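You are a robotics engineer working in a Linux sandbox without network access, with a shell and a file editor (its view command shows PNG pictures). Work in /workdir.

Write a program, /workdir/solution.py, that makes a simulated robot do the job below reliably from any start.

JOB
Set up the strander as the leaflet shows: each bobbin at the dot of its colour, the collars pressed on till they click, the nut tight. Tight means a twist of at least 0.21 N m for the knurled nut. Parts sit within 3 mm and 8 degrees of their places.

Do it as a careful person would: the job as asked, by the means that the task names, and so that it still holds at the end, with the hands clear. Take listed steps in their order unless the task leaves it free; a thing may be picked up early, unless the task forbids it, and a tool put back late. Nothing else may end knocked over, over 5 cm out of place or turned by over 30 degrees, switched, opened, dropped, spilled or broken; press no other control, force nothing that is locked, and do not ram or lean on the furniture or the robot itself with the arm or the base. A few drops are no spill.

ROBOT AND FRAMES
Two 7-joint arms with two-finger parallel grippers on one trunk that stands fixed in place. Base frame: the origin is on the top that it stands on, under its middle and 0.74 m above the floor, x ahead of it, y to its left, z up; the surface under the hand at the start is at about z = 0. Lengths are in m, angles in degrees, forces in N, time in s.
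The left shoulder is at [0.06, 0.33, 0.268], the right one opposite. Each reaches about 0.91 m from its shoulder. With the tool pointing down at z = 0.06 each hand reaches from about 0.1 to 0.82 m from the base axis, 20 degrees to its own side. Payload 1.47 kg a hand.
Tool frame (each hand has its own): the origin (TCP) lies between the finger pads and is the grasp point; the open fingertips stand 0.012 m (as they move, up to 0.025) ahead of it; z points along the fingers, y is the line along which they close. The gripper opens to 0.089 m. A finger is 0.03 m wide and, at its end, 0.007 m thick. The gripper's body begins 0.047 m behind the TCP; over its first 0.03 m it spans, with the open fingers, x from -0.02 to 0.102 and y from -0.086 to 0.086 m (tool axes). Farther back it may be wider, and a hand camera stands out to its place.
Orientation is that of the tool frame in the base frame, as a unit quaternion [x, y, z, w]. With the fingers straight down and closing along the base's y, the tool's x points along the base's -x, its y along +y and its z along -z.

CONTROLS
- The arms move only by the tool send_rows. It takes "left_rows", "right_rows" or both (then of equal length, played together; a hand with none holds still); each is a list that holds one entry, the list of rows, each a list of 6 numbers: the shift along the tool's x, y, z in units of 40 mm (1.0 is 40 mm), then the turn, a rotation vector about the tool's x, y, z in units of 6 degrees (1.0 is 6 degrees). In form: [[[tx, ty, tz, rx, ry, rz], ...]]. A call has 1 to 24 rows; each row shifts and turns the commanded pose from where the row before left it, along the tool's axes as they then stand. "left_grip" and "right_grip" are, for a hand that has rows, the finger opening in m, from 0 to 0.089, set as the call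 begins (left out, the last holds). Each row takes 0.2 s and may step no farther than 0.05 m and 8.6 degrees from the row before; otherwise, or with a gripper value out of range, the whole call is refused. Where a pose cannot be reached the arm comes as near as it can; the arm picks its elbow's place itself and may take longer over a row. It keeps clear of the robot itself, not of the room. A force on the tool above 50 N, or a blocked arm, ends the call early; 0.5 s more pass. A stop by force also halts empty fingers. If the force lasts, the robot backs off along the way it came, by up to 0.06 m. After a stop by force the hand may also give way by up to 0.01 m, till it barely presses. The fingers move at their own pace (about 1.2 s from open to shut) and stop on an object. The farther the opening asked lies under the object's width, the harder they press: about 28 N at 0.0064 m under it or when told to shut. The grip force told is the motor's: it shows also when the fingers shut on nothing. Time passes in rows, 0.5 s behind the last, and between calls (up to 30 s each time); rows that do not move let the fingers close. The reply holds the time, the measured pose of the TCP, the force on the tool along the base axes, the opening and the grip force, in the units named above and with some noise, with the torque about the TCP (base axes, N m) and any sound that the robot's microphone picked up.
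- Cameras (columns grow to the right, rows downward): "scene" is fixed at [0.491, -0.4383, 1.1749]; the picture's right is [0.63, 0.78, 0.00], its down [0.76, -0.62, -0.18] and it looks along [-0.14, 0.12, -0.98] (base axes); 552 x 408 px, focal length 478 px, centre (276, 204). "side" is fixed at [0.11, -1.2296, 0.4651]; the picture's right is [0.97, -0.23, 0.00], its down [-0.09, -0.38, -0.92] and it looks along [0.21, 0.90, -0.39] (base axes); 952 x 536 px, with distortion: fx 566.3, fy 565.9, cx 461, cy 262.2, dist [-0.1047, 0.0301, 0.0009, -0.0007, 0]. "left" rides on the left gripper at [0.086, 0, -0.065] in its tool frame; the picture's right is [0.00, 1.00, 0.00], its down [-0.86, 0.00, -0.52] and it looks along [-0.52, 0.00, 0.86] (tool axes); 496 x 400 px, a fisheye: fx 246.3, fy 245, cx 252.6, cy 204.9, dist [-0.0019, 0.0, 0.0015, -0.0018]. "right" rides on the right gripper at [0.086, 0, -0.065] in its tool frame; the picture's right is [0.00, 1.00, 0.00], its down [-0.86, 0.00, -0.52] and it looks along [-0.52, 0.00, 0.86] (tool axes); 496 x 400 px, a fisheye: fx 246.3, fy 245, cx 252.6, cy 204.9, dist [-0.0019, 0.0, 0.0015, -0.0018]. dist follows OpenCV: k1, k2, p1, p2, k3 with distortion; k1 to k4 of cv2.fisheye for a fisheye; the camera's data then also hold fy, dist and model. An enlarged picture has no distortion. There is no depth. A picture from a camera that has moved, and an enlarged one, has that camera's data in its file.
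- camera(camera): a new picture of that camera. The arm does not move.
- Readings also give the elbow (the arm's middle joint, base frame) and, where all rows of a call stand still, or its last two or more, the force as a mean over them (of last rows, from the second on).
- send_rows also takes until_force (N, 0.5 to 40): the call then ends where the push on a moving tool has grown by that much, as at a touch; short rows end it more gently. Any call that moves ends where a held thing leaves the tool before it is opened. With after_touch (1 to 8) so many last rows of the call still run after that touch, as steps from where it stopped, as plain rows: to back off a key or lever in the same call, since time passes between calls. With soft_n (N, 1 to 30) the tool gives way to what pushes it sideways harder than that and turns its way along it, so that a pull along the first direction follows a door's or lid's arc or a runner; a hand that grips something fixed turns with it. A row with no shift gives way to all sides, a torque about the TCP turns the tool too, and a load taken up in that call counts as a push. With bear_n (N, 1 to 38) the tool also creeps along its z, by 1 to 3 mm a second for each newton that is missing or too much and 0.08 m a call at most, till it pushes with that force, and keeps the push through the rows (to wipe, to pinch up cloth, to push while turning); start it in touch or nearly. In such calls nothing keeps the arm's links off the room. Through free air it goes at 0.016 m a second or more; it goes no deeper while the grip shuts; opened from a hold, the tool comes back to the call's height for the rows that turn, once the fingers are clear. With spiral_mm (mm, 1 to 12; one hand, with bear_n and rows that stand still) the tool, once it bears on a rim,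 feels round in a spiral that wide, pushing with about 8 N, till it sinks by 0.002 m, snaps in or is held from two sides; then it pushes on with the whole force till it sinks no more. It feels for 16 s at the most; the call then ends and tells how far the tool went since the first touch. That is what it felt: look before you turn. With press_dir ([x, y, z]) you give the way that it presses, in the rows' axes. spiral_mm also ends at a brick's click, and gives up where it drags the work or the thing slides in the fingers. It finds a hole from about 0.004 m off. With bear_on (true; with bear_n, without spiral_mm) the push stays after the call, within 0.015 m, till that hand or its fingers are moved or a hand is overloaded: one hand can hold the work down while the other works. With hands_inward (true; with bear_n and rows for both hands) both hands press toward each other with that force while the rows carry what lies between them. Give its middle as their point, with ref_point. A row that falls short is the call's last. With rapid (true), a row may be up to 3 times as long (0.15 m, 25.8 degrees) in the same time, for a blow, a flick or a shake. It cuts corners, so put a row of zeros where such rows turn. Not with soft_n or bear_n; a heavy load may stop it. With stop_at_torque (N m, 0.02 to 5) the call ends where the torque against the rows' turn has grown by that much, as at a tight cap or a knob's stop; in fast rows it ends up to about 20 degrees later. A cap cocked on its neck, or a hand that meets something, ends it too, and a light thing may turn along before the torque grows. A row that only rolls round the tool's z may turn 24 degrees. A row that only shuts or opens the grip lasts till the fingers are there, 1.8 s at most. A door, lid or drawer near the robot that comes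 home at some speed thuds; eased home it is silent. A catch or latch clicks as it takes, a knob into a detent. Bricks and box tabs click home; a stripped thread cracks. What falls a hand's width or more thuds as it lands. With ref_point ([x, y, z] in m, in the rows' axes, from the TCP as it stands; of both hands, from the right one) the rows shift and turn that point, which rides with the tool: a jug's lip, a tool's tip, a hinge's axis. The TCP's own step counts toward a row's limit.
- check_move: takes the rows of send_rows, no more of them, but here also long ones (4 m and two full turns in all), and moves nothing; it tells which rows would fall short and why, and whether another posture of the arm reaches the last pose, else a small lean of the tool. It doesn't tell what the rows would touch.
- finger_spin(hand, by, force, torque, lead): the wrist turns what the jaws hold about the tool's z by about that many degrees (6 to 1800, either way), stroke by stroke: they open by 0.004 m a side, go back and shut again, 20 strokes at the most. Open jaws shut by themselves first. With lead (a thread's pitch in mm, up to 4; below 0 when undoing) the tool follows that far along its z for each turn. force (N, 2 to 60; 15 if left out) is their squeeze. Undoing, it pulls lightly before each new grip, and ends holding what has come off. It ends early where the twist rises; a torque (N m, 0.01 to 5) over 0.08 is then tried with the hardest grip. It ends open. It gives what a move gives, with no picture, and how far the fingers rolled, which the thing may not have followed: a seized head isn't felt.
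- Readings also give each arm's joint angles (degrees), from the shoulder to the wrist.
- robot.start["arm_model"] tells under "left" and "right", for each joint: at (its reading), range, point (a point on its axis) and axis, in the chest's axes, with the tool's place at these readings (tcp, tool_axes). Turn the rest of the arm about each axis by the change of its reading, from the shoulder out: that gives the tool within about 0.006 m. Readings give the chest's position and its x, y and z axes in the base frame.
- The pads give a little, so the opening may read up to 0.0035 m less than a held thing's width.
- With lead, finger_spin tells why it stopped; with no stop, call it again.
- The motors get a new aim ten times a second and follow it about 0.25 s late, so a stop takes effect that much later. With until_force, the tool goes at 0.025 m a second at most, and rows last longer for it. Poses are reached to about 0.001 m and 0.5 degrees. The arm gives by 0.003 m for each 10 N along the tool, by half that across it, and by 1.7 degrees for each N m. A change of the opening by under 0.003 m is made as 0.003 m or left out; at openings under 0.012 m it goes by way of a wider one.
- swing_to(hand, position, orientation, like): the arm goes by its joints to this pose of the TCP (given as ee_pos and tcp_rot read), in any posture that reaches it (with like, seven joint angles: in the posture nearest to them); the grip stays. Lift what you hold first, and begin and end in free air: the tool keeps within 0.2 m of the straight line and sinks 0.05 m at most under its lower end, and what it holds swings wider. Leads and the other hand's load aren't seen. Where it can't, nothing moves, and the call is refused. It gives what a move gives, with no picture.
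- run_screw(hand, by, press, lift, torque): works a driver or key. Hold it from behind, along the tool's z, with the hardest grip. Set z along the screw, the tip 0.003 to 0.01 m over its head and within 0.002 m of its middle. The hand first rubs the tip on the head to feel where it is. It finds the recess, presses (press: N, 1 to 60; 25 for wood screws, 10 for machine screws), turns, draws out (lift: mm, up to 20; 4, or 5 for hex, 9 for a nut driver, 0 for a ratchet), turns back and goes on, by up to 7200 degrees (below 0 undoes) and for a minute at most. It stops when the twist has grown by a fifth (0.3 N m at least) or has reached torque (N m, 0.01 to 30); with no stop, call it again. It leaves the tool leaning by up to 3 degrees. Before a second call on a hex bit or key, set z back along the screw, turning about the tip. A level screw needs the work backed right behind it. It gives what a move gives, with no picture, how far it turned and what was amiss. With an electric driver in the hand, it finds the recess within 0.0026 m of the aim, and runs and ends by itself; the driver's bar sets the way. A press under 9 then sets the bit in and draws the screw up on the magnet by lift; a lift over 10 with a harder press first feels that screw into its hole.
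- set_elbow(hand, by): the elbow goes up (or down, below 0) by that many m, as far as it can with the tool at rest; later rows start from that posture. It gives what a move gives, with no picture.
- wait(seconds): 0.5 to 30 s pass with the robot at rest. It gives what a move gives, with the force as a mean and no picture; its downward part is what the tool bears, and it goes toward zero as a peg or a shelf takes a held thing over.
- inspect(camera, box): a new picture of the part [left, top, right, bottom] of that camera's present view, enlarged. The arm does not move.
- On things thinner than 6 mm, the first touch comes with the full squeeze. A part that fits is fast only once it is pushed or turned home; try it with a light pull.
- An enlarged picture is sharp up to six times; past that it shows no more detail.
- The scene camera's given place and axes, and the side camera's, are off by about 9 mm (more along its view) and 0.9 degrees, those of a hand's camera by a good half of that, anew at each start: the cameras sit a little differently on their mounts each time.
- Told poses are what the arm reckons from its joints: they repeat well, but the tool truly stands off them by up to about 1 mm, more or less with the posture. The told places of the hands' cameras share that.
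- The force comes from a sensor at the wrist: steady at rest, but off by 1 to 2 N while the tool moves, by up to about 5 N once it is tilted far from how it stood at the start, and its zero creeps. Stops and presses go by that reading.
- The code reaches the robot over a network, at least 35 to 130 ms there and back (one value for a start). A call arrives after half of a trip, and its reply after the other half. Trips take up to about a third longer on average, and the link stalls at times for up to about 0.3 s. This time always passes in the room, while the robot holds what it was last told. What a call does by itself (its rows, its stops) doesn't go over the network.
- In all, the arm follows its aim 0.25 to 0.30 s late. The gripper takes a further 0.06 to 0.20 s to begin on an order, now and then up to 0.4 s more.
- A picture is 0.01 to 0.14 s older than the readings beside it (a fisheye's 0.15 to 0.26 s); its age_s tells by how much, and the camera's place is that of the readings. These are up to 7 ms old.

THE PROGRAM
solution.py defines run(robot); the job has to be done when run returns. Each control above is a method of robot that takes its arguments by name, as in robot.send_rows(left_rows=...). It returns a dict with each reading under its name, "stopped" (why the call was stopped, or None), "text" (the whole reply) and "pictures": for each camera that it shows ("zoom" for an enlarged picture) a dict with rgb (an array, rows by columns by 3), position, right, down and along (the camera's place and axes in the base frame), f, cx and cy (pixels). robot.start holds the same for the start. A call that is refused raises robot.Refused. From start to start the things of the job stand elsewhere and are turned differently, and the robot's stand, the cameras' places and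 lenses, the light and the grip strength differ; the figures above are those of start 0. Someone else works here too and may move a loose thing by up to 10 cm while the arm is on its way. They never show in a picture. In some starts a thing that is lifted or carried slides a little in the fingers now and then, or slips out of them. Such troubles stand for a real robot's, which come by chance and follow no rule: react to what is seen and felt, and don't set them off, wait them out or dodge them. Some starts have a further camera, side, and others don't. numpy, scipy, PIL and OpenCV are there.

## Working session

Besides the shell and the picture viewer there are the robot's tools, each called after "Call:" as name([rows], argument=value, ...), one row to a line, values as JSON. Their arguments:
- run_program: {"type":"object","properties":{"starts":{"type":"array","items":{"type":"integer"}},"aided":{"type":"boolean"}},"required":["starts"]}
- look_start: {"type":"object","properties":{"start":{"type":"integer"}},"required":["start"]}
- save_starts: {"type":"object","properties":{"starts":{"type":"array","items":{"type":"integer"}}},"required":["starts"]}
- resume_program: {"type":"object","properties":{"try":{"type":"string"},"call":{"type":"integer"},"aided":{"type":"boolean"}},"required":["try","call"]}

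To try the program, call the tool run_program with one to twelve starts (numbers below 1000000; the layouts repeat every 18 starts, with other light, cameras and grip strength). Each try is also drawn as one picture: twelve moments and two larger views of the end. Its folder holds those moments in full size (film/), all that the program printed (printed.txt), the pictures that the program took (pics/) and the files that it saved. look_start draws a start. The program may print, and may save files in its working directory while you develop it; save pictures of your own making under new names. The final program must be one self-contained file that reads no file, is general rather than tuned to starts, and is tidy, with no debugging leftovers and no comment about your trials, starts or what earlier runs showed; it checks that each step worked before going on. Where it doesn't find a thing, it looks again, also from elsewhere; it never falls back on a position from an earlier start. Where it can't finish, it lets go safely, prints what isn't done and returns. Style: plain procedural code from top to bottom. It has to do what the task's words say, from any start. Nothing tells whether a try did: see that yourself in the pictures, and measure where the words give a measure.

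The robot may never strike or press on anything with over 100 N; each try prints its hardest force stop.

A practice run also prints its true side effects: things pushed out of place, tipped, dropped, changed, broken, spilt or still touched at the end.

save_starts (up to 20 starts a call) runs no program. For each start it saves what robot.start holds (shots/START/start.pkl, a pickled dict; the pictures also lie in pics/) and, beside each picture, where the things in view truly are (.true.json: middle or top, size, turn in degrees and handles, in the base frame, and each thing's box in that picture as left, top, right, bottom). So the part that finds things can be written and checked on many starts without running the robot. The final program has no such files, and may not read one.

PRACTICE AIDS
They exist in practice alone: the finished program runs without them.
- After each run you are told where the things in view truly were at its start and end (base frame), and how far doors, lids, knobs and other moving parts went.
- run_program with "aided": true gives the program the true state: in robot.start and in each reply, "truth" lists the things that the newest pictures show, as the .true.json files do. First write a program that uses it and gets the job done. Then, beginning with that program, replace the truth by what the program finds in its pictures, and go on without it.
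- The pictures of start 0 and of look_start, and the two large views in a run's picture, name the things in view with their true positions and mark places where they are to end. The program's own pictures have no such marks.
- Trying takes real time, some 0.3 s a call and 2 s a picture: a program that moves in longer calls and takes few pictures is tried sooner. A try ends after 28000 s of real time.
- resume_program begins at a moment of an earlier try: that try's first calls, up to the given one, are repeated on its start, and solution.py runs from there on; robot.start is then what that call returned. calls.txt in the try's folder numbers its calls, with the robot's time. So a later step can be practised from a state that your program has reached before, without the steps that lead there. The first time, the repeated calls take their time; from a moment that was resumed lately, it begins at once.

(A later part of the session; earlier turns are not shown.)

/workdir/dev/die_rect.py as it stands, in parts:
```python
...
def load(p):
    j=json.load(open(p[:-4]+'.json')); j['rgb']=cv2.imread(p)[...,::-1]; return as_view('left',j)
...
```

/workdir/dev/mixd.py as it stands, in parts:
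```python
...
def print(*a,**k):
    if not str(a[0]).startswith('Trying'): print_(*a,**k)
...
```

```bash
cd /workdir; cat src/e_learn.py; sed -n 155,347p src/d_plan.py; cat src/a_head.py
```

```text
# ---------------------------------------------------------------- getting to know the bench

def get_bearings():
    """Find the strander, the leaflet and the wall roughly, turning the hands in place if need be."""
    cameras, pictures = ("scene", *HANDS), job.robot.start["pictures"]
    job.gain = {camera: balance(camera, pictures[camera]) for camera in cameras}
    views = [as_view(camera, pictures[camera]) for camera in cameras]
    for hand in HANDS:
        job.aim[hand] = position, axes = tool(hand)
        job.lens[hand] = lens = as_view(hand, pictures[hand])
        lens.on_tool = (axes.T @ (lens.told[0] - position), axes.T @ lens.told[1])
    for twist in (90, 0, -90, None):
        score, centre, yaw = max(map(strander_in, views), key=lambda match: match[0])
        job.strander = SimpleNamespace(centre=centre, yaw=yaw, shift={})
        if score > 0.17 and find_leaflet(views):
            break
        if twist is None:
            raise Setback("the strander and its leaflet are not in sight")
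        for hand in HANDS:
            start = stance_of(job.aim[hand])
            azimuth = bearing(start[:3] - job.shoulder[hand])
            twists = np.linspace(wrap(start[3] - azimuth), twist, 12)
            glide(hand, np.array([[*start[:3], azimuth + step, 0] for step in twists]))
        views += [take_picture(camera) for camera in cameras]
    for view in views:
        note_bench(view)
    job.wall = wall_body()
    job.overviews = views


def rebalance(hand, views):
    """Correct a hand camera's gain by the grey between the dots in these views; tell by how much."""
    between = dot_places(job.strander.centre, job.strander.yaw + 30)[None]
    greys = [sample(view.image, project(mounted(view, job.mount[hand]), between)) for view in views]
    correction = np.float32(DISC_CLOSE_UP / np.median(greys, (0, 1, 2)))
    job.gain[hand] = job.gain[hand] * correction
    for view in job.overviews:
        if view.camera == hand:
            view.image *= correction
    return correction


def calibrate(hand):
    """Look at the dots from several sides: that tells where they are and how the camera sits on the hand."""
    strander, sightings, first = job.strander, [], not job.strander.shift
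    azimuth = bearing(strander.centre - job.shoulder[hand])

    def misses(guess):
        places = dot_places(np.r_[guess[:2], 0], guess[2])
        seen = [(project(mounted(view, guess[3:]), places[number]) - pixel) * length(places[number] - view.position)
                / view.focal[0] / 0.0003 for view, number, pixel, _ in sightings]
        return np.r_[np.ravel(seen), (guess - expected) / leeway]

    for twist, distance, slant, sideways in CALIBRATION_VIEWS:
        maps = height_maps(hand)
        stances = look_stances(strander.centre + DISC_Z * UP, distance, slant)
        stances[:, :3] += sideways * level(stances[:, 3] + 90)
        twists = wrap(stances[:, 3] - azimuth)
        costs = look_costs(hand, stances, maps) + np.abs(twists - twist) / 20
        try:
            go_to_best(hand, stances, costs, 0, maps)
        except Setback:
            continue
        if not sightings:
            job.overviews.append(take_picture(hand))
            if first:
                _, strander.centre, yaw = strander_in(job.overviews[-1])
                strander.yaw += wrap(yaw - strander.yaw, 180)
            expected = np.r_[strander.centre[:2], strander.yaw, np.zeros(6)]
            leeway = np.r_[(0.02, 0.02, 5) if first else (0.001, 0.001, 0.2), [0.005] * 3, [0.01] * 3]
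        view = close_up(hand, strander.centre + DISC_Z * UP, 0.075 if sightings else 0.14)
        sightings += [(view, *dot) for dot in dots_in(view)]
        guess = least_squares(misses, expected, loss="soft_l1", x_scale=leeway).x
        job.mount[hand] = guess[3:]
        if first:
            strander.centre, strander.yaw = np.r_[guess[:2], 0], guess[2]
        strander.shift[hand] = np.r_[guess[:2], 0] - strander.centre
    if len(sightings) < 6:
        raise Setback(f"the {hand} camera does not make out the dots")
    correction = rebalance(hand, [view for view, *_ in sightings])
    job.dots += [(number, colour * correction) for _, number, _, colour in sightings]


def spindles_by_colour():
    """The number of the spindle beside each colour's dot."""
    misses = np.zeros((6, 6))
    for number, colour in job.dots:
        misses[:, number] += length((tint([COLOURS[name] for name in BOBBIN_COLOURS]) - tint(colour)) * (1, 1, 0.1))
    counts = np.bincount([number for number, _ in job.dots], minlength=6)
    if np.count_nonzero(counts) < 5:
        raise Setback("the dots' colours cannot be made out")
    return dict(zip(BOBBIN_COLOURS, linear_sum_assignment(misses / np.maximum(counts, 1))[1]))


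def note_parts(view, centre):
    """Bring the list of loose parts up to date, most exactly round a point of the bench."""
    note_bench(view)
    found, is_gone = parts_in(view, centre, 0.33)
    toppled = [part for part in job.loose if part.pitch]
    found = [part for part in found if not any(same_place(part, lying) for lying in toppled)]
    for part in found:
        if apart(part.foot, centre) < 0.1:
            fit, _ = fit_part(view, part, (0.002, 0.002, 0))
            part.foot, part.yaw = fit[:3], fit[3]
    job.loose = found + [part for part in job.loose if part.pitch or not (
        any(same_place(part, new) for new in found) or is_gone(part))]


def like(part):
    """The loose parts of the same kind and colour."""
    return [listed for listed in job.loose if name_of(listed) == name_of(part)]


def strike_off(part):
    job.loose = [listed for listed in job.loose if listed is not part]


def take_stock():
    """Go over the first pictures again, now that the hand cameras are calibrated."""
    views = [mounted(view, job.mount[view.camera]) for view in job.overviews if view.camera in HANDS]
    find_leaflet(job.overviews)
    for view in views:
        note_parts(view, view.position + 0.15 * view.axes[:, 2])
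    job.wall = wall_body()


def hover(point, distance, slant=15, heading=None, preferred=HANDS):
    """Aim the camera of the hand that can do it best down at a point; tell which hand."""
    views = [look_stances(point, distance + farther, slant + steeper) for farther, steeper, _ in FALLBACK_VIEWS]
    stances, prices = np.concatenate(views), np.repeat([price for *_, price in FALLBACK_VIEWS], len(views[0]))
    sights = placed(CAMERA_AT[None], frame_of(stances))[:, 0] - point
    prices = np.where(apart(sights, (0, 0)) < 1.2 * sights[:, 2], prices, np.inf)
    maps = {hand: height_maps(hand) for hand in HANDS}
    costs = {hand: look_costs(hand, stances, maps[hand], heading) + prices + (hand in job.parked)
             + 6 * (hand not in preferred) for hand in HANDS}

    def least_cost(hand):
        return next((costs[hand][choice] for choice, _ in ways_to(hand, stances, costs[hand], 0, maps[hand])), np.inf)

    hand = min(HANDS, key=least_cost)
    park(other(hand))
    unwind(hand)
    go_to_best(hand, stances, costs[hand], 0, maps[hand])
    return hand


def look_at(point, distance, **wishes):
    view = take_picture(hover(point, distance, **wishes))
    note_parts(view, point)
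    return view


def examine(part):
    """List how a round part stands or lies, looking from as many sides as it takes; None if that stays unclear."""
    middle, radius = part.foot + KINDS[part.kind].radius * UP, KINDS[part.kind].radius + 0.022
    for turn in (0, 75, 135, 210):
        hand = hover(middle, 0.22, 30, part.yaw + turn)
        sureness, seen = pose_in(close_up(hand, middle, radius), part)
        if sureness > 0.51:
            job.loose = [listed for listed in job.loose if not same_place(listed, seen)] + [seen]
            return seen
        if sureness < 0.17:
            break
    return None


def search(wanted, point):
    """Look round a point of the bench for a part and, if no further one stands there, for one that has fallen over."""
    known = len(like(wanted))
    view = look_at(point, 0.34, heading=137 * wanted.setbacks if wanted.setbacks else None)
    strays = strays_in(view, point, wanted) if is_round(wanted) and len(like(wanted)) <= known else []
    for stray in strays[:3]:
        if examine(stray):
            return


def lookouts():
    """Points from which to search the bench, those near the strander first."""
    centre, backward = job.strander.centre, yawed(job.wall_yaw)
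    points = centre + grid([-0.4, -0.15, 0.12], [-0.8, -0.52, -0.25, 0, 0.25, 0.52, 0.8], [0]) @ backward.T
    points = points[points[:, 0] > -0.05]
    return points[np.argsort(np.abs(apart(points, centre) - 0.25))]


# ---------------------------------------------------------------- moving

def call(control, **arguments):
    reply = getattr(job.robot, control)(**arguments)
    job.readings.update(reply)
    return reply


def tool(hand):
    """The tool's frame as the arm reads it."""
    return np.array(job.readings[f"{hand}_ee_pos"]), Rotation.from_quat(job.readings[f"{hand}_tcp_rot"]).as_matrix()


def jaws(hand):
    return job.readings[f"{hand}_grip_width"]


def force_on(hand):
    return np.array(job.readings[f"{hand}_ft_force"])


def rows_along(start, stances, stride, sweep=8):
    """The rows that lead from a frame through these stances."""
    (position, axes), rows = start, []
    for goal, goal_axes in zip(*frame_of(np.array(stances))):
        turn = Rotation.from_matrix(axes.T @ goal_axes).as_rotvec(degrees=True)
        count = int(max(length(goal - position) / stride, length(turn) / sweep)) + 1
        for _ in range(count):
            rows.append(np.r_[axes.T @ (goal - position) / count / 0.04, turn / count / 6].tolist())
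            axes = axes @ Rotation.from_rotvec(turn / count, degrees=True).as_matrix()
        position = goal
    return rows


def send(hand, rows, **options):
    return call("send_rows", **{f"{hand}_rows": [rows]}, **options)


def move(hand, stances, stride=0.04, **options):
    """Take the hand through these stances; tell why it stopped short, if it did. A blocked arm goes back a little."""
    rows, way = rows_along(job.aim[hand], stances, stride), np.r_[[stance_of(job.aim[hand])], stances]
    for first in range(0, len(rows), 24):
        stopped = send(hand, rows[first:first + 24], **options)["stopped"]
        if stopped and "blocked" in stopped:
            job.snags.append((hand, way[-1]))
            passed = way[length(way[:-1, :3] - tool(hand)[0]).argmin()::-1]
            send(hand, rows_along(tool(hand), passed, 0.02, 4)[:4])
        if stopped:
            job.aim[hand] = tool(hand)
            return stopped
    job.aim[hand] = frame_of(stances[-1])
    return None


def glide(hand, stances, within=0.002):
    """Move through free air, and make up for what the arm misses at the end."""
    position, axes = frame_of(stances[-1])
    for _ in range(4):
        stopped = move(hand, stances)
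        if stopped:
            raise Setback(f"the {hand} hand was {stopped}")
        miss = max(length(tool(hand)[0] - position), 0.05 * np.abs(tool(hand)[1] - axes).max())
        if miss < within:
            return
        job.aim[hand], stances = tool(hand), stances[-1:]
    if miss > 0.005:
        raise Setback(f"the {hand} hand falls short")


def lift(hand, z):
    """Raise the hand straight up to this height."""
    stance = stance_of(job.aim[hand])
    stance[2] = max(stance[2], z)
    glide(hand, [stance])


def set_jaws(hand, opening):
    send(hand, [STILL], **{f"{hand}_grip": float(opening)})


def in_reach(hand, stances):
    marks = np.unique(np.linspace(0, len(stances) - 2, 20).astype(int))
    rows = rows_along(job.aim[hand], [*stances[marks], stances[-1]], 1.0, 180)
    return "fall short" not in job.robot.check_move(**{f"{hand}_rows": [rows]})["text"]


def elbow_strays(hand, by):
    return length(arm_shape(hand, stance_of(tool(hand))).elbow - job.readings[f"{hand}_elbow"]) > by


def follow(hand, way):
    """Go up, across and down, keeping the elbow up; by short stretches near the wall or where a lean draws it down."""
    if way[0, 2] > job.aim[hand][0][2] + 0.005:
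        glide(hand, way[:1])
    steps = 20 if np.abs(way[:, 4]).max() < 25 and arm_shape(hand, way).off_wall.min() > 0.08 else 3
    for stretch in np.array_split(way[:-1], len(way) // steps + 1):
        glide(hand, stretch, 0.005)
        if elbow_strays(hand, 0.04):
            call("set_elbow", hand=hand, by=0.15)
        if job.readings[f"{hand}_elbow"][2] < arm_shape(hand, stretch[-1]).elbow[2] - 0.1:
            raise Setback(f"the {hand} elbow hangs too low")
    glide(hand, way[-1:])


def ways_to(hand, stances, costs, rise, maps, load=NO_LOAD):
    """The clear ways to places straight above the cheapest of these stances, as (which stance, way)."""
    for choice in np.argsort(costs)[:min(np.isfinite(costs).sum(), 12)]:
        way = route(hand, stance_of(job.aim[hand]), raised(stances[choice], rise), load, maps)
        if way is not None:
            yield choice, way


def go_to_best(hand, stances, costs, rise, maps, load=NO_LOAD):
    """Travel to a place straight above the cheapest of these stances that the arm can get to; tell which."""
    for choice, way in ways_to(hand, stances, costs, rise, maps, load):
        if in_reach(hand, np.r_[way, [stances[choice]]]):
            job.parked.discard(hand)
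            follow(hand, way)
            return choice
    job.snags.append((hand, stances[costs.argmin()]))
    raise Setback(f"the {hand} hand finds no way")


def resting_stances(hand, azimuth, radii, maps):
    """Upright stances high over the bench, and their costs: least at this bearing and the first of the radii."""
    shoulder = job.shoulder[hand]
    azimuths, radius = grid(np.arange(-45, 166, 5) * np.sign(shoulder[1]), radii).T
    stances = np.column_stack([shoulder[:2] + radius[:, None] * level(azimuths)[:, :2],
                               np.full(len(radius), PARK_Z), azimuths, np.zeros(len(radius))])
    prices = np.abs(azimuths - azimuth) / 10 + 2 * np.abs(radius - radii[0])
    return stances, stance_costs(hand, stances, prices, jaws(hand), 0, maps)


def unwind(hand):
    """Bring back a shoulder or wrist that has turned over, best where the upper arm stands upright."""
    joints, shoulder = job.readings[f"{hand}_joint angles"], job.shoulder[hand]
    if abs(joints[2]) < 95 and joints[5] > 0:
        return
    maps = height_maps(hand)
    stances, costs = resting_stances(hand, bearing(job.aim[hand][0] - shoulder), [UPRIGHT_ARM_REACH], maps)
    try:
        stance = stances[go_to_best(hand, stances, costs, 0, maps)]
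    except Setback:
        stance = stances[costs.argmin()]
        lift(hand, PARK_Z)
    call("swing_to", hand=hand, position=stance[:3].tolist(),
         orientation=Rotation.from_matrix(frame_of(stance)[1]).as_quat().tolist(),
         like=[-stance[3] * np.sign(shoulder[1]), 0, 0, 95, 0, 85, 0])
    job.aim[hand] = tool(hand)


def park(hand):
    """Swing the arm out to its own side."""
    if hand not in job.parked:
        unwind(hand)
        maps = height_maps(hand)
        outward = 95 * np.sign(job.shoulder[hand][1])
        go_to_best(hand, *resting_stances(hand, outward, [0.42, 0.32, 0.59], maps), 0, maps)
        job.parked.add(hand)


def take_picture(camera):
    call("wait", seconds=0.5)
    return as_view(camera, call("camera", camera=camera)["pictures"][camera])


def close_up(hand, point, radius):
    """An enlarged picture of what lies within this radius of a point."""
    call("wait", seconds=0.5)
    position, axes = tool(hand)
    lens = job.lens[hand]
    lens.told = (position + axes @ lens.on_tool[0], axes @ lens.on_tool[1])
    pixel = project(mounted(lens, job.mount[hand]), point)
    size = np.array(lens.image.shape[1::-1])
    half = int(np.clip(lens.focal[0] * radius / length(point - lens.position), 41, size.min() // 2))
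    middle = np.clip(np.round(pixel), half, size - half)
    box = [int(edge) for edge in (*middle - half, *middle + half)]
    return as_view(hand, call("inspect", camera=hand, box=box)["pictures"]["zoom"])


def look_stances(point, distance, slant=15):
    """Stances that have a point at this distance from the camera, so many degrees off the tool's axis."""
    heading, lean = grid(np.arange(0, 360, 15), [-20, -10, 0, 10, 20, 35, 50]).T
    sight = CAMERA_AT + distance * np.array([-np.sin(np.radians(slant)), 0, np.cos(np.radians(slant))])
    return np.column_stack([point - tool_axes(heading, lean) @ sight, heading, lean])


def look_costs(hand, stances, maps, heading=None):
    heading = stance_of(job.aim[hand])[3] if heading is None else heading
    prices = ((stances[:, 4] - 3) / 15) ** 2 + np.abs(wrap(stances[:, 3] - heading)) / 100
    return stance_costs(hand, stances, prices, jaws(hand), 0, maps)
"""Set up the strander: bobbins, collars, lay plate, knurled nut, die bridge, closing die.

The hand cameras are calibrated on the strander's dots. Parts are found by colour and measured by
their outlines, on the bench, in the fingers and on their seats. Grasps and paths are chosen on a
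height map of the bench.

Lengths are in m, angles in degrees. A stance is [x, y, z, heading, lean] of the tool: heading is
the bearing of its camera side, lean tips the fingers toward that side. A frame is (origin, axes).
"""
import contextlib
import itertools
from types import SimpleNamespace

import cv2
import numpy as np
from scipy.optimize import least_squares, linear_sum_assignment
from scipy.spatial.transform import Rotation

HANDS = ("left", "right")
UP = np.array([0.0, 0.0, 1.0])
STILL = [0.0] * 6
NO_LOAD = np.zeros((0, 3))

# The arms
UPPER_ARM, FOREARM, FOREARM_KINK, WRIST_OFFSET, TOOL_LENGTH = 0.2977, 0.351, 0.226, 0.076, 0.247
SHORTEST_SPANS, LONGEST_SPAN, LEAST_BEND, WIDEST_TWIST = (0.11, 0.17), 0.643, 0.15, 155
CAMERA_AT = np.array([0.086, 0.0, -0.065])
SIDEWAYS_GIVE, PARKED_RADIUS, MOTOR_RADIUS = 0.0002, 0.145, 0.065
OVERHANG_RADIUS, SHOULDER_RADIUS, SHOULDER_Z = 0.078, 0.135, 0.17
CARRY_Z, PARK_Z, UPRIGHT_ARM_REACH = 0.062, 0.36, 0.472
BULGES = (0, -0.05, 0.05, -0.1, 0.1, -0.2, 0.2)
LEANS, STEEPEST_SEATING, RELAY_PRICE = (-42, -30, -20, -10, 0, 10, 20, 30, 42, 55), 20, 4
MOST_SETBACKS = 8
SIDE_LEANS = (-40, -32, -25, -10, 0, 10, 25, 50, 58, 65)

# Views of the dots, as the wrist's twist, distance, slant from the tool's axis and shift sideways
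CALIBRATION_VIEWS = ((0, 0.36, 15, 0), (70, 0.24, 0, 0.09), (140, 0.2, 25, 0), (60, 0.33, 35, -0.08),
                     (-60, 0.3, 32, 0.08), (-135, 0.2, 22, 0), (-60, 0.24, 0, -0.09))

# Views of a point of the bench, as further distance, further slant and price
FALLBACK_VIEWS = ((0, 0, 0), (0.08, 0, 1), (0.08, 20, 4), (0.16, -10, 5))

# The height maps
MAP_STEP, MAP_CELLS, MARGINS = 0.002, 1200, (0.002, 0.006, 0.02)

# The strander and the leaflet
DISC_RADIUS, DISC_Z, DOT_RING, SPINDLE_RING, POST_OFFSET = 0.12, 0.038, 0.046, 0.0875, 0.138
BASE_HALF, BASE_Z = (0.159, 0.069), 0.012
BOARD_WIDTH, BOARD_RUN, BOARD_RISE, BOARD_FOOT = 0.42, 0.149, 0.26, 0.185
THREAD_PITCH_MM, THREAD_TRAVEL, NUT_TORQUE = 1.25, 0.0075, 0.32

# The parts. width: between the pads; tips: fingertips over the part's foot; entry and seat: the foot's height where it
# meets the strander and where it rests; rims: (radius, height) of the circles seen from above; barrels: (radius, from
# height, to height) of what is seen from the side, from the foot up.
KINDS = {
    "bobbin": SimpleNamespace(
        radius=0.026, height=0.050, width=0.052, tips=0.018, entry=0.105, seat=0.040, symmetry=24,
        rims=[(0.0133, 0.05), (0.0233, 0.05)],
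        barrels=[(0.026, 0.0, 0.003), (0.0247, 0.003, 0.047), (0.026, 0.047, 0.05)]),
    "collar": SimpleNamespace(
        radius=0.012, height=0.016, width=0.024, tips=0.004, entry=0.105, seat=0.091, symmetry=24,
        rims=[(0.0047, 0.016), (0.011, 0.016), (0.012, 0.015)], barrels=[(0.012, 0.0, 0.016)]),
    "plate": SimpleNamespace(
        radius=0.046, height=0.018, width=0.029, tips=0.008, entry=0.163, seat=0.125, symmetry=6,
        rims=[(0.015, 0.018), (0.046, 0.005)], barrels=[(0.046, 0.0, 0.005)]),
    "nut": SimpleNamespace(
        radius=0.014, height=0.021, width=0.028, tips=0.007, entry=0.163, seat=0.1505, symmetry=24,
        rims=[(0.0046, 0.021), (0.0131, 0.021), (0.014, 0.02)], barrels=[(0.012, 0.0, 0.008), (0.014, 0.008, 0.021)]),
    "bridge": SimpleNamespace(
        radius=0.021, height=0.015, width=0.042, tips=0.003, entry=0.207, seat=0.185, symmetry=2,
        rims=[(0.01235, 0.015)], barrels=[]),
    "die": SimpleNamespace(
        radius=0.012, height=0.021, width=0.024, tips=0.011, entry=0.200, seat=0.192, symmetry=24,
        rims=[(0.0059, 0.0205), (0.0107, 0.021), (0.012, 0.0195)], barrels=[(0.012, 0.0, 0.021)]),
}
BRIDGE_HALF_LENGTH, EYELET_RING = 0.15, 0.036
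UPRIGHT, LYING, UPSIDE_DOWN = 0, 90, 180

# Colours in a picture that is balanced on the bench's wood
COLOURS = {
    "wood": (160, 120, 75), "paper": (228, 212, 188), "base": (30, 95, 135), "disc": (147, 133, 116),
    "collar": (211, 102, 44), "plate": (163, 37, 33), "nut": (142, 107, 43), "bridge": (219, 154, 35),
    "die": (147, 133, 116), "red": (178, 51, 47), "blue": (58, 82, 143), "yellow": (228, 173, 40),
    "green": (62, 134, 69), "brown": (114, 72, 51), "white": (232, 215, 191),
}
DISC_CLOSE_UP = (160, 155, 143)
BOBBIN_COLOURS = ("red", "blue", "yellow", "green", "brown", "white")

job = SimpleNamespace()


class Setback(Exception):
    """A step did not work out."""


# ---------------------------------------------------------------- geometry

def wrap(angle, period=360):
    return (angle + period / 2) % period - period / 2


def bearing(vector):
    return np.degrees(np.arctan2(vector[..., 1], vector[..., 0]))


def level(angle):
    """Level unit vectors at these bearings."""
    angle = np.radians(angle)
    return np.stack([np.cos(angle), np.sin(angle), np.zeros_like(angle)], -1)


def yawed(angle):
    """Upright axes whose x has this bearing."""
    x = level(angle)
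    return np.stack([x, np.cross(UP, x), np.broadcast_to(UP, x.shape)], -1)


def tool_axes(heading, lean):
    ahead, lean = level(heading), np.radians(lean)[..., None]
    x = ahead * np.cos(lean) + UP * np.sin(lean)
    z = ahead * np.sin(lean) - UP * np.cos(lean)
    return np.stack([x, np.cross(z, x), z], -1)


def frame_of(stance):
    return stance[..., :3], tool_axes(stance[..., 3], stance[..., 4])


def stance_of(frame):
    position, axes = frame
    lean = np.degrees(np.arctan2(axes[2, 0], -axes[2, 2]))
    return np.r_[position, bearing(axes[:, 1]) + 90, lean]


def placed(points, frame):
    """Points given in a frame, or in each of many, in the base frame."""
    origin, axes = frame
    return origin[..., None, :] + points @ np.swapaxes(axes, -1, -2)


def length(vectors):
    return np.linalg.norm(vectors, axis=-1)


def square_to(axis, vector):
    """The unit vector along the part of a vector that is square to a unit axis."""
    vector = vector - axis * (axis * vector).sum(-1, keepdims=True)
    return vector / length(vector)[..., None]


def apart(a, b):
    """Level distance."""
    return length(np.asarray(a)[..., :2] - np.asarray(b)[..., :2])


def grid(*ranges):
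    return np.stack(np.meshgrid(*ranges, indexing="ij"), -1).reshape(-1, len(ranges)).astype(float)
```

```bash
cd /workdir; ls runs | grep -E "^05"; for s in 5009 5015 5021; do d=$(ls -d runs/050_*$s); echo == $d; cat $d/printed.txt; ls $d; grep -n -i -E "left the|leaves|slip|thud" $d/calls.txt | cut -c1-260 | head; done
```

```text
050_start5004
050_start5005
050_start5007
050_start5009
050_start5010
050_start5012
050_start5013
050_start5014
050_start5015
050_start5017
050_start5018
050_start5021
051_start5015
052_start5021
== runs/050_start5009
Trying again: the white bobbin is not where it was.
Trying again: the left hand was stopped in row 6 (left hand): the held thing left the tool; the commanded pose is now the measured one.
Trying again: the right hand does not reach down to the collar.
Trying again: the collar does not click this way up.
The strander is set up.
calls.txt
film
film.png
pics
printed.txt
solution.py
== runs/050_start5015
Trying again: the fingers missed the collar.
Trying again: the right hand was stopped in row 2 (right hand): the held thing left the tool; the commanded pose is now the measured one.
Trying again: the right hand was stopped in row 1 (right hand): the held thing left the tool; the commanded pose is now the measured one.
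The strander is set up.
calls.txt
film
film.png
pics
printed.txt
solution.py
== runs/050_start5021
Trying again: the right hand was stopped in row 15 (right hand): the held thing left the tool; the commanded pose is now the measured one.
Trying again: the red bobbin is not where it was.
Trying again: the brown bobbin sits askew in the fingers.
The strander is set up.
calls.txt
film
film.png
pics
printed.txt
solution.py
```

```bash
cd /workdir; head -c 1500 runs/050_start5021/calls.txt; echo; wc -l runs/050_start5021/calls.txt; ls runs/050_start5021/pics | head -40; ls runs/*/trace.txt | wc -l; grep -l plan_righting runs/*/trace.txt
```

```text
1 1.6 s check_move
2 5.6 s send_rows
3 9.6 s send_rows
4 13.4 s send_rows
5 14.6 s set_elbow
6 15.4 s send_rows
7 15.4 s check_move
8 18.3 s send_rows
9 20.9 s send_rows
10 21.7 s send_rows
11 22.7 s wait
12 22.8 s camera
13 24.2 s wait
14 24.3 s inspect
15 25.0 s check_move
16 28.0 s send_rows
17 28.9 s set_elbow
18 29.7 s send_rows
19 30.8 s wait
20 30.8 s inspect
21 31.5 s check_move
22 32.3 s send_rows
23 34.9 s send_rows
24 35.7 s send_rows
25 36.8 s wait
26 36.8 s inspect
27 37.4 s check_move
28 38.2 s send_rows
29 41.2 s send_rows
30 42.0 s send_rows
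31 43.1 s wait
32 43.2 s inspect
33 44.0 s check_move
34 46.6 s send_rows
35 49.0 s send_rows
36 49.8 s send_rows
37 50.9 s wait
38 50.9 s inspect
39 51.6 s check_move
40 54.6 s send_rows
41 55.4 s send_rows
42 56.5 s wait
43 56.5 s inspect
44 57.1 s check_move
45 60.1 s send_rows
46 61.1 s set_elbow
47 61.9 s send_rows
48 62.9 s wait
49 63.0 s inspect
50 63.5 s check_move
51 67.8 s send_rows
52 68.9 s set_elbow
53 72.9 s send_rows
54 74.1 s set_elbow
55 78.1 s send_rows
56 79.3 s set_elbow
57 80.1 s send_rows
58 80.2 s check_move
59 84.8 s send_rows
60 89.2 s send_rows
61 93.6 s send_rows
62 94.4 s send_rows
63 95.5 s wait
64 95.5 s camera
65 96.6 s wait
66 96.6 s inspect
67 97.2 s check_move
68 100.2 s send_rows
69 101.3 s set_elbow
70 102.1 s send_rows
71 103.1 s wait
72 103.2 s inspect
73 103.9 s check_move
74 106.5 s send_rows
75 107.3 s send_rows
76 108.3 s wait
77 108.4 s inspect
78 109.0 s check_move
79 109.8 s sen
1028 runs/050_start5021/calls.txt
000_left.json
000_left.png
000_right.json
000_right.png
000_scene.json
000_scene.png
000_side.json
000_side.png
015_right.json
015_right.png
017_zoom.json
017_zoom.png
024_zoom.json
024_zoom.png
031_zoom.json
031_zoom.png
038_zoom.json
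038_zoom.png
045_zoom.json
045_zoom.png
051_zoom.json
051_zoom.png
058_zoom.json
058_zoom.png
078_left.json
078_left.png
080_zoom.json
080_zoom.png
087_zoom.json
087_zoom.png
093_zoom.json
093_zoom.png
1003_zoom.json
1003_zoom.png
1009_right.json
1009_right.png
1015_zoom.json
1015_zoom.png
101_zoom.json
101_zoom.png
100
runs/021_start2/trace.txt
runs/021_start5/trace.txt
runs/022_start12/trace.txt
runs/022_start7/trace.txt
runs/022_start9/trace.txt
runs/024_start14/trace.txt
runs/024_start4/trace.txt
runs/025_start27/trace.txt
runs/025_start28/trace.txt
runs/025_start29/trace.txt
runs/025_start34/trace.txt
runs/032_start123/trace.txt
runs/033_start219/trace.txt
runs/033_start227/trace.txt
runs/039_start112/trace.txt
runs/040_start112/trace.txt
runs/041_start112/trace.txt
runs/042_start227/trace.txt
runs/043_start112/trace.txt
runs/044_start112/trace.txt
runs/045_start115/trace.txt
runs/046_start338/trace.txt
```

```bash
cd /workdir; for f in $(grep -l plan_righting runs/*/trace.txt); do echo "== $f"; grep -n -E "plan_righting" $f | head -2 | cut -c1-220; grep -h "Trying" $(dirname $f)/printed.txt | cut -c1-110 | head -4; done
```

```text
== runs/021_start2/trace.txt
145: 217.3 plan_righting ('red bobbin', array([0.4282, 0.1526, 0.    ]), 90, 118, 'left', 'cost 2.1', array([ 0., 65.]), 'to', (array([0.5 , 0.35, 0.  ]), 0, 330.0))
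190: 289.2 plan_righting ('red bobbin', array([0.4572, 0.1871, 0.    ]), 90, 70, 'left', 'cost 1.1', array([ 0., 58.]), 'to', (array([0.5, 0.2, 0. ]), 0, 300.0))
== runs/021_start5/trace.txt
190: 270.1 plan_righting ('blue bobbin', array([0.2068, 0.402 , 0.    ]), 90, 296, 'left', 'cost 2.5', array([ 0., 58.]), 'to', (array([0.25, 0.45, 0.  ]), 0, 90.0))
708:1061.8 plan_righting ('nut', array([ 0.3496, -0.3265,  0.    ]), 180, 420, 'left', 'cost 5.1', array([ 180., -115.]), 'to', (array([ 0.35, -0.35,  0.  ]), 90, 240.0))
== runs/022_start12/trace.txt
963:1365.0 plan_righting ('blue bobbin', array([ 0.1871, -0.1041,  0.    ]), 90, 143, 'right', 'cost 2.1', array([ 0., 58.]), 'to', (array([ 0.15, -0.15,  0.  ]), 0, 0.0))
== runs/022_start7/trace.txt
505: 763.3 plan_righting ('die', array([ 0.3084, -0.6094,  0.    ]), 90, 180, 'right', 'cost 1.4', array([ 0., 65.]), 'to', (array([ 0.3 , -0.55,  0.  ]), 0, 0.0))
539: 805.5 plan_righting ('die', array([ 0.3092, -0.6086,  0.    ]), 90, 0, 'right', 'cost 1.2', array([ 0., 58.]), 'to', (array([ 0.3 , -0.55,  0.  ]), 0, 0.0))
== runs/022_start9/trace.txt
624: 932.3 plan_righting ('nut', array([ 0.5918, -0.0512,  0.    ]), 90, 254, 'right', 'cost 1.5', array([ 0., 65.]), 'to', (array([ 0.55, -0.1 ,  0.  ]), 0, 60.0))
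1044:1510.9 plan_righting ('yellow bobbin', array([ 0.2535,  0.6228, -0.    ]), 90, 72, 'left', 'cost 1.4', array([ 0., 65.]), 'to', (array([0.2, 0.6, 0. ]), 0, 90.0))
== runs/024_start14/trace.txt
153: 220.6 plan_righting ('red bobbin', array([0.4895, 0.2116, 0.    ]), 90, 173, 'right', 'cost 3.9', array([ 0., 65.]), 'to', (array([ 0.45, -0.2 ,  0.  ]), 0, 120.0))
Trying again: the left hand was stopped in row 11 (left hand): the held thing left the tool; the commanded pos
Trying again: the red bobbin is not where it was.
== runs/024_start4/trace.txt
391: 477.2 plan_righting ('white bobbin', array([0.3835, 0.2486, 0.    ]), 90, 96, 'left', 'cost 1.1', array([ 0., 65.]), 'to', (array([0.45, 0.25, 0.  ]), 0, 270.0))
2540:3797.4 plan_righting ('collar', array([ 0.3945,  0.7117, -0.    ]), 90, 180, 'left', 'cost 1.4', array([ 0., 65.]), 'to', (array([0.45, 0.65, 0.  ]), 0, 330.0))
Trying again: the left hand was stopped in row 1 (left hand): the held thing left the tool; the commanded pose
Trying again: the right hand was stopped in row 1 (right hand): the held thing left the tool; the commanded po
Trying again: the right hand was stopped in row 10 (right hand): the held thing left the tool; the commanded p
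Trying again: the collar is not to be found.
== runs/025_start27/trace.txt
256: 347.8 plan_righting ('blue bobbin', array([ 0.2172,  0.4844, -0.    ]), 90, 6, 'left', 'cost inf', array([ 0., 50.]), 'to', None)
294: 407.3 plan_righting ('blue bobbin', array([0.2289, 0.4739, 0.    ]), 90, 6, 'left', 'cost inf', array([ 0., 50.]), 'to', None)
== runs/025_start28/trace.txt
440: 586.2 plan_righting ('green bobbin', array([ 0.5272,  0.0431, -0.    ]), 90, 183, 'right', 'cost 3.1', array([ 0., 65.]), 'to', (array([0.4 , 0.35, 0.  ]), 0, 120.0))
639: 828.1 plan_righting ('brown bobbin', array([0.4084, 0.2092, 0.    ]), 90, 100, 'left', 'cost 1.3', array([ 0., 65.]), 'to', (array([0.45, 0.2 , 0.  ]), 0, 270.0))
== runs/025_start29/trace.txt
396: 509.7 plan_righting ('yellow bobbin', array([ 0.4224, -0.1298,  0.    ]), 90, 86, 'right', 'cost 5.8', array([ 0., 65.]), 'to', (array([0.5 , 0.15, 0.  ]), 0, 330.0))
1074:1319.0 plan_righting ('collar', array([ 0.4214, -0.3145,  0.038 ]), 90, 307, 'right', 'cost 5.7', array([ 0., 58.]), 'to', (array([ 0.45, -0.45,  0.  ]), 0, 60.0))
== runs/025_start34/trace.txt
234: 313.9 plan_righting ('blue bobbin', array([0.2988, 0.221 , 0.038 ]), 90, -34, 'left', 'cost inf', array([ 0., 50.]), 'to', None)
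254: 336.3 plan_righting ('blue bobbin', array([0.2991, 0.2204, 0.038 ]), 90, -34, 'left', 'cost inf', array([ 0., 50.]), 'to', None)
== runs/032_start123/trace.txt
1143:1565.4 plan_righting ('die', array([ 0.2202, -0.0938,  0.    ]), 90, 44, 'right', 'cost 1.1', array([ 0., 58.]), 'to', (array([ 0.25, -0.1 ,  0.  ]), 0, 0.0))
Trying again: the right hand was stopped in row 1 (right hand): the arm was blocked (forearm on something outs
Trying again: the right hand was stopped in row 9 (right hand): the arm was blocked (forearm on something outs
Trying again: the brown bobbin is not where it was.
Trying again: the right hand was stopped in row 12 (right hand): the arm was blocked (forearm on something out
== runs/033_start219/trace.txt
926:1279.0 plan_righting ('die', array([0.2636, 0.3629, 0.012 ]), 90, 86, 'left', 'cost inf', array([ 0., 50.]), 'to', None)
949:1305.1 plan_righting ('die', array([0.2583, 0.3677, 0.012 ]), 90, 90, 'left', 'cost inf', array([ 0., 50.]), 'to', None)
Trying again: no hand can get at the die.
Trying again: the die is not under the fingertips.
Trying again: no hand can get at the die.
Trying again: the die is not under the fingertips.
== runs/033_start227/trace.txt
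702: 824.5 plan_righting ('collar', array([ 0.2137, -0.3508, -0.    ]), 90, 176, 'left', 'cost inf', array([ 0., 50.]), 'to', None)
828: 962.4 plan_righting ('collar', array([ 0.2131, -0.3619,  0.    ]), 90, -4, 'left', 'cost inf', array([ 0., 50.]), 'to', None)
Trying again: the right hand was stopped in row 7 (right hand): the held thing left the tool; the commanded po
Trying again: the collar does not come within reach.
Trying again: the right elbow hangs too low.
Trying again: the collar does not click.
== runs/039_start112/trace.txt
34: 176.7 plan_righting ('die', array([ 0.4323, -0.1169,  0.    ]), 180, 300, 'right', 'cost 7.1', array([ 180., -122.]), 'to', (array([ 0.2, -0.1,  0. ]), 90, 300.0))
138: 289.1 plan_righting ('die', array([ 0.2, -0.1,  0. ]), 90, 300, 'right', 'cost 1.8', array([ 0., 65.]), 'to', (array([ 0.15, -0.15,  0.  ]), 0, 0.0))
== runs/040_start112/trace.txt
18: 144.9 plan_righting ('collar', array([ 0.3512, -0.2407,  0.    ]), 180, 150, 'right', 'cost 6.1', array([ 180., -115.]), 'to', (array([ 0.4, -0.3,  0. ]), 90, 90.0))
== runs/041_start112/trace.txt
8: 137.2 plan_righting ('yellow bobbin', array([0.2376, 0.2338, 0.    ]), 180, 60, 'left', 'cost 8.6', array([ 180., -130.]), 'to', (array([0.3, 0.5, 0. ]), 90, 120.0))
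113: 265.9 plan_righting ('collar', array([ 0.4138, -0.0552,  0.    ]), 180, 0, 'left', 'cost inf', array([ 0., 50.]), 'to', None)
== runs/042_start227/trace.txt
57:1561.5 plan_righting ('collar', array([ 0.3993, -0.0493,  0.    ]), 180, 120, 'right', 'cost 5.9', array([ 180., -115.]), 'to', (array([ 0.4 , -0.05,  0.  ]), 90, 300.0))
113:1621.7 plan_righting ('collar', array([ 0.399 , -0.0511,  0.    ]), 90, 301, 'right', 'cost 1.7', array([ 0., 65.]), 'to', (array([ 0.4 , -0.05,  0.  ]), 0, 300.0))
Trying again: the collar does not click this way up.
== runs/043_start112/trace.txt
29: 167.7 plan_righting ('yellow bobbin', array([0.2383, 0.2342, 0.    ]), 180, 60, 'left', 'cost 8.5', array([  0., 155.]), 'to', (array([0.2 , 0.25, 0.  ]), 90, 60.0))
107: 244.6 plan_righting ('yellow bobbin', array([0.151 , 0.1991, 0.    ]), 180, 30, 'left', 'cost 6.7', array([ 180., -115.]), 'to', (array([0.1 , 0.15, 0.  ]), 90, 30.0))
== runs/044_start112/trace.txt
29: 168.0 plan_righting ('yellow bobbin', array([0.2384, 0.2342, 0.    ]), 180, 60, 'left', 'cost 8.3', array([ 180., -130.]), 'to', (array([0.3 , 0.45, 0.  ]), 90, 270.0))
91: 235.7 plan_righting ('yellow bobbin', array([0.3008, 0.4488, 0.    ]), 90, 270, 'left', 'cost 1.5', array([ 0., 65.]), 'to', (array([0.35, 0.45, 0.  ]), 0, 330.0))
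== runs/045_start115/trace.txt
263: 373.6 plan_righting ('blue bobbin', array([0.0286, 0.1104, 0.    ]), 90, -147, 'left', 'cost 8.6', array([ 0., 90.]), 'to', (array([0.2 , 0.55, 0.  ]), 90, 60.0))
298: 428.4 plan_righting ('blue bobbin', array([0.2013, 0.5502, 0.    ]), 90, 59, 'left', 'cost 1.5', array([ 0., 58.]), 'to', (array([0.2 , 0.55, 0.  ]), 0, 120.0))
Trying again: the left hand was stopped in row 1 (left hand): the held thing left the tool; the commanded pose
Trying again: the left hand was stopped in row 2 (left hand): the held thing left the tool; the commanded pose
Trying again: the left hand was stopped in row 9 (left hand): the held thing left the tool; the commanded pose
Trying again: the left hand was stopped in row 2 (left hand): the held thing left the tool; the commanded pose
== runs/046_start338/trace.txt
195: 256.3 plan_righting ('blue bobbin', array([0.2484, 0.3474, 0.    ]), 90, 101, 'left', 'cost inf', array([ 0., 50.]), 'to', None)
214: 283.6 plan_righting ('blue bobbin', array([0.2584, 0.29  , 0.    ]), 90, 101, 'left', 'cost 7.6', array([ 0., 80.]), 'to', (array([0.45, 0.35, 0.  ]), 90, 0.0))
Trying again: the left hand was stopped in row 1 (left hand): the held thing left the tool; the commanded pose
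```

```bash
cd /workdir; cat runs/050_start5021/pics/017_zoom.json | head -c 700; echo; cat > dev/seq.py <<'E'
import sys,glob,json,os,numpy as np
d=sys.argv[1]; lo,hi=int(sys.argv[2]),int(sys.argv[3])
fs=sorted(glob.glob(d+'/pics/*.json'),key=lambda f:int(os.path.basename(f).split('_')[0]))
calls=[l.split() for l in open(d+'/calls.txt')]
for f in fs:
    n=int(os.path.basename(f).split('_')[0])
    if not lo<=n<=hi or 'true' in f: continue
    j=json.load(open(f))
    p=np.array(j['position']); a=np.array(j['along'])
    g=p+a*((0.02-p[2])/a[2]) if a[2]<-0.1 else p
    print(os.path.basename(f), 'cam',p.round(3),'axis hits',g[:2].round(3))
E
python3 dev/seq.py runs/050_start5021 100 330
```

```text
{"position": [0.3924, 0.0221, 0.386], "right": [0.7114, -0.7027, 0.0032], "down": [-0.604, -0.6092, 0.5137], "along": [-0.359, -0.3675, -0.8579], "f": 515.1, "cx": 237.7, "cy": 422.5, "age_s": 0.185}
101_zoom.json cam [ 0.517 -0.131  0.306] axis hits [ 0.346 -0.132]
111_zoom.json cam [ 0.315 -0.231  0.29 ] axis hits [ 0.397 -0.09 ]
116_zoom.json cam [ 0.249 -0.051  0.22 ] axis hits [ 0.371 -0.052]
124_zoom.json cam [ 0.246 -0.008  0.275] axis hits [0.325 0.126]
143_right.json cam [0.483 0.186 0.26 ] axis hits [0.38  0.083]
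149_zoom.json cam [0.494 0.198 0.17 ] axis hits [0.43  0.133]
168_right.json cam [0.372 0.057 0.328] axis hits [ 0.21  -0.036]
173_zoom.json cam [ 0.487 -0.046  0.254] axis hits [ 0.351 -0.009]
180_zoom.json cam [ 0.353 -0.082  0.248] axis hits [ 0.22  -0.046]
185_zoom.json cam [0.479 0.04  0.254] axis hits [ 0.357 -0.032]
202_zoom.json cam [0.528 0.074 0.254] axis hits [0.406 0.003]
208_right.json cam [0.37  0.082 0.366] axis hits [ 0.519 -0.065]
215_right.json cam [0.558 0.083 0.26 ] axis hits [0.418 0.046]
220_zoom.json cam [0.603 0.067 0.216] axis hits [0.485 0.067]
240_zoom.json cam [0.578 0.043 0.168] axis hits [0.492 0.066]
257_right.json cam [0.21  0.166 0.26 ] axis hits [0.248 0.026]
263_zoom.json cam [0.203 0.18  0.17 ] axis hits [0.227 0.094]
276_zoom.json cam [ 0.258 -0.044  0.229] axis hits [ 0.291 -0.165]
285_zoom.json cam [ 0.258 -0.044  0.229] axis hits [ 0.291 -0.164]
301_left.json cam [0.455 0.243 0.258] axis hits [0.316 0.28 ]
307_zoom.json cam [0.47  0.239 0.168] axis hits [0.384 0.262]
321_zoom.json cam [ 0.452 -0.149  0.229] axis hits [ 0.331 -0.116]
```

View /workdir/runs/050_start5021/pics/168_right.png

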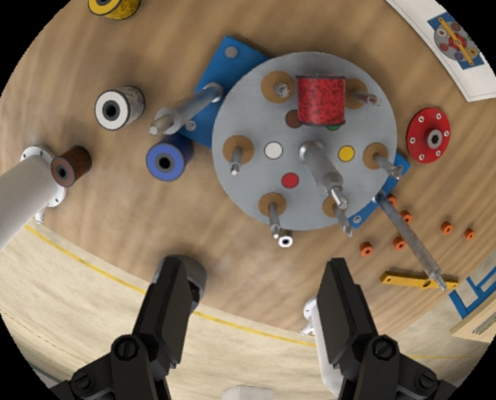

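```bash
cd /workdir; sed -n 148,260p runs/050_start5021/calls.txt | tr '\n' ';'; cat runs/050_start5021/pics/168_right.json; echo; python3 dev/seq.py runs/050_start5015 800 1200 | tail -32
```

```text
148 205.5 s check_move;149 207.7 s send_rows;150 208.6 s set_elbow;151 209.4 s send_rows;152 210.5 s wait;153 210.5 s inspect;154 210.9 s check_move;155 213.2 s send_rows;156 214.0 s send_rows;157 215.1 s wait;158 215.2 s inspect;159 228.9 s send_rows;160 229.0 s check_move;161 230.2 s send_rows;162 231.0 s send_rows;163 231.8 s send_rows;164 234.3 s send_rows;165 237.7 s send_rows;166 238.7 s send_rows;167 239.6 s send_rows;168 239.8 s check_move;169 240.6 s send_rows;170 241.8 s send_rows;171 242.6 s send_rows;172 243.6 s wait;173 243.7 s inspect;174 247.7 s check_move;175 248.5 s send_rows;176 252.5 s send_rows;177 253.3 s send_rows;178 254.4 s wait;179 254.4 s camera;180 255.3 s check_move;181 258.1 s send_rows;182 260.5 s send_rows;183 261.3 s send_rows;184 262.4 s wait;185 262.4 s camera;186 263.0 s check_move;187 264.4 s send_rows;188 265.2 s send_rows;189 266.2 s wait;190 266.3 s inspect;191 269.6 s check_move;192 273.6 s send_rows;193 277.6 s send_rows;194 281.6 s send_rows;195 285.4 s send_rows;196 286.6 s set_elbow;197 287.4 s send_rows;198 288.2 s send_rows;199 289.6 s send_rows;200 289.8 s check_move;201 294.0 s send_rows;202 298.0 s send_rows;203 302.0 s send_rows;204 302.8 s send_rows;205 303.6 s send_rows;206 304.6 s wait;207 304.7 s inspect;208 305.2 s check_move;209 309.4 s send_rows;210 313.4 s send_rows;211 317.4 s send_rows;212 318.3 s set_elbow;213 319.1 s send_rows;214 319.2 s check_move;215 322.8 s send_rows;216 326.4 s send_rows;217 330.0 s send_rows;218 333.4 s send_rows;219 334.2 s send_rows;220 335.0 s send_rows;221 336.1 s wait;222 336.2 s camera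;223 338.9 s send_rows;224 338.9 s check_move;225 339.9 s send_rows;226 341.3 s send_rows;227 342.3 s wait;228 342.4 s inspect;229 343.3 s send_rows;230 343.4 s check_move;231 346.8 s send_rows;232 348.5 s send_rows;233 349.5 s send_rows;234 349.7 s check_move;235 350.7 s send_rows;236 354.1 s send_rows;237 355.2 s set_elbow;238 356.0 s send_rows;239 357.1 s wait;240 357.1 s inspect;241 358.2 s send_rows;242 359.0 s send_rows;243 359.8 s send_rows;244 360.6 s send_rows;245 366.1 s send_rows;246 367.3 s send_rows;247 368.5 s send_rows;248 369.6 s wait;249 369.6 s inspect;250 370.2 s check_move;251 374.2 s send_rows;252 378.1 s send_rows;253 378.9 s set_elbow;254 382.8 s send_rows;255 383.6 s set_elbow;256 384.4 s send_rows;257 384.6 s check_move;258 388.9 s send_rows;259 393.1 s send_rows;260 393.9 s send_rows;{"position": [0.3721, 0.0568, 0.3277], "right": [0.5007, -0.8657, -0.0029], "down": [-0.7398, -0.4296, 0.5177], "along": [-0.4494, -0.2571, -0.8555], "f": 246.3, "cx": 252.6, "cy": 204.9, "fy": 245.0, "dist": [-0.0019, 0.0, 0.0015, -0.0018], "model": "fisheye", "age_s": 0.164}
811_right.json cam [ 0.038 -0.677  0.328] axis hits [ 0.085 -0.499]
819_zoom.json cam [ 0.293 -0.366  0.392] axis hits [ 0.351 -0.148]
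827_right.json cam [ 0.046 -0.659  0.26 ] axis hits [ 0.082 -0.519]
834_zoom.json cam [ 0.044 -0.675  0.156] axis hits [ 0.062 -0.596]
842_zoom.json cam [ 0.045 -0.674  0.157] axis hits [ 0.062 -0.594]
853_zoom.json cam [ 0.326 -0.335  0.319] axis hits [ 0.324 -0.156]
860_zoom.json cam [ 0.326 -0.336  0.319] axis hits [ 0.324 -0.157]
865_right.json cam [ 0.49  -0.407  0.26 ] axis hits [ 0.349 -0.369]
871_zoom.json cam [ 0.507 -0.411  0.166] axis hits [ 0.422 -0.388]
885_right.json cam [ 0.508 -0.411  0.328] axis hits [ 0.329 -0.363]
890_zoom.json cam [ 0.416 -0.596  0.202] axis hits [ 0.416 -0.486]
897_zoom.json cam [ 0.325 -0.369  0.4  ] axis hits [ 0.324 -0.14 ]
903_zoom.json cam [ 0.417 -0.594  0.202] axis hits [ 0.416 -0.485]
911_zoom.json cam [ 0.413 -0.609  0.106] axis hits [ 0.418 -0.442]
950_right.json cam [ 0.381 -0.517  0.26 ] axis hits [ 0.419 -0.378]
956_zoom.json cam [ 0.51  -0.451  0.202] axis hits [ 0.401 -0.451]
962_zoom.json cam [ 0.423 -0.533  0.166] axis hits [ 0.4   -0.449]
974_zoom.json cam [ 0.347 -0.332  0.324] axis hits [ 0.299 -0.155]
983_zoom.json cam [ 0.348 -0.332  0.323] axis hits [ 0.3   -0.155]
```

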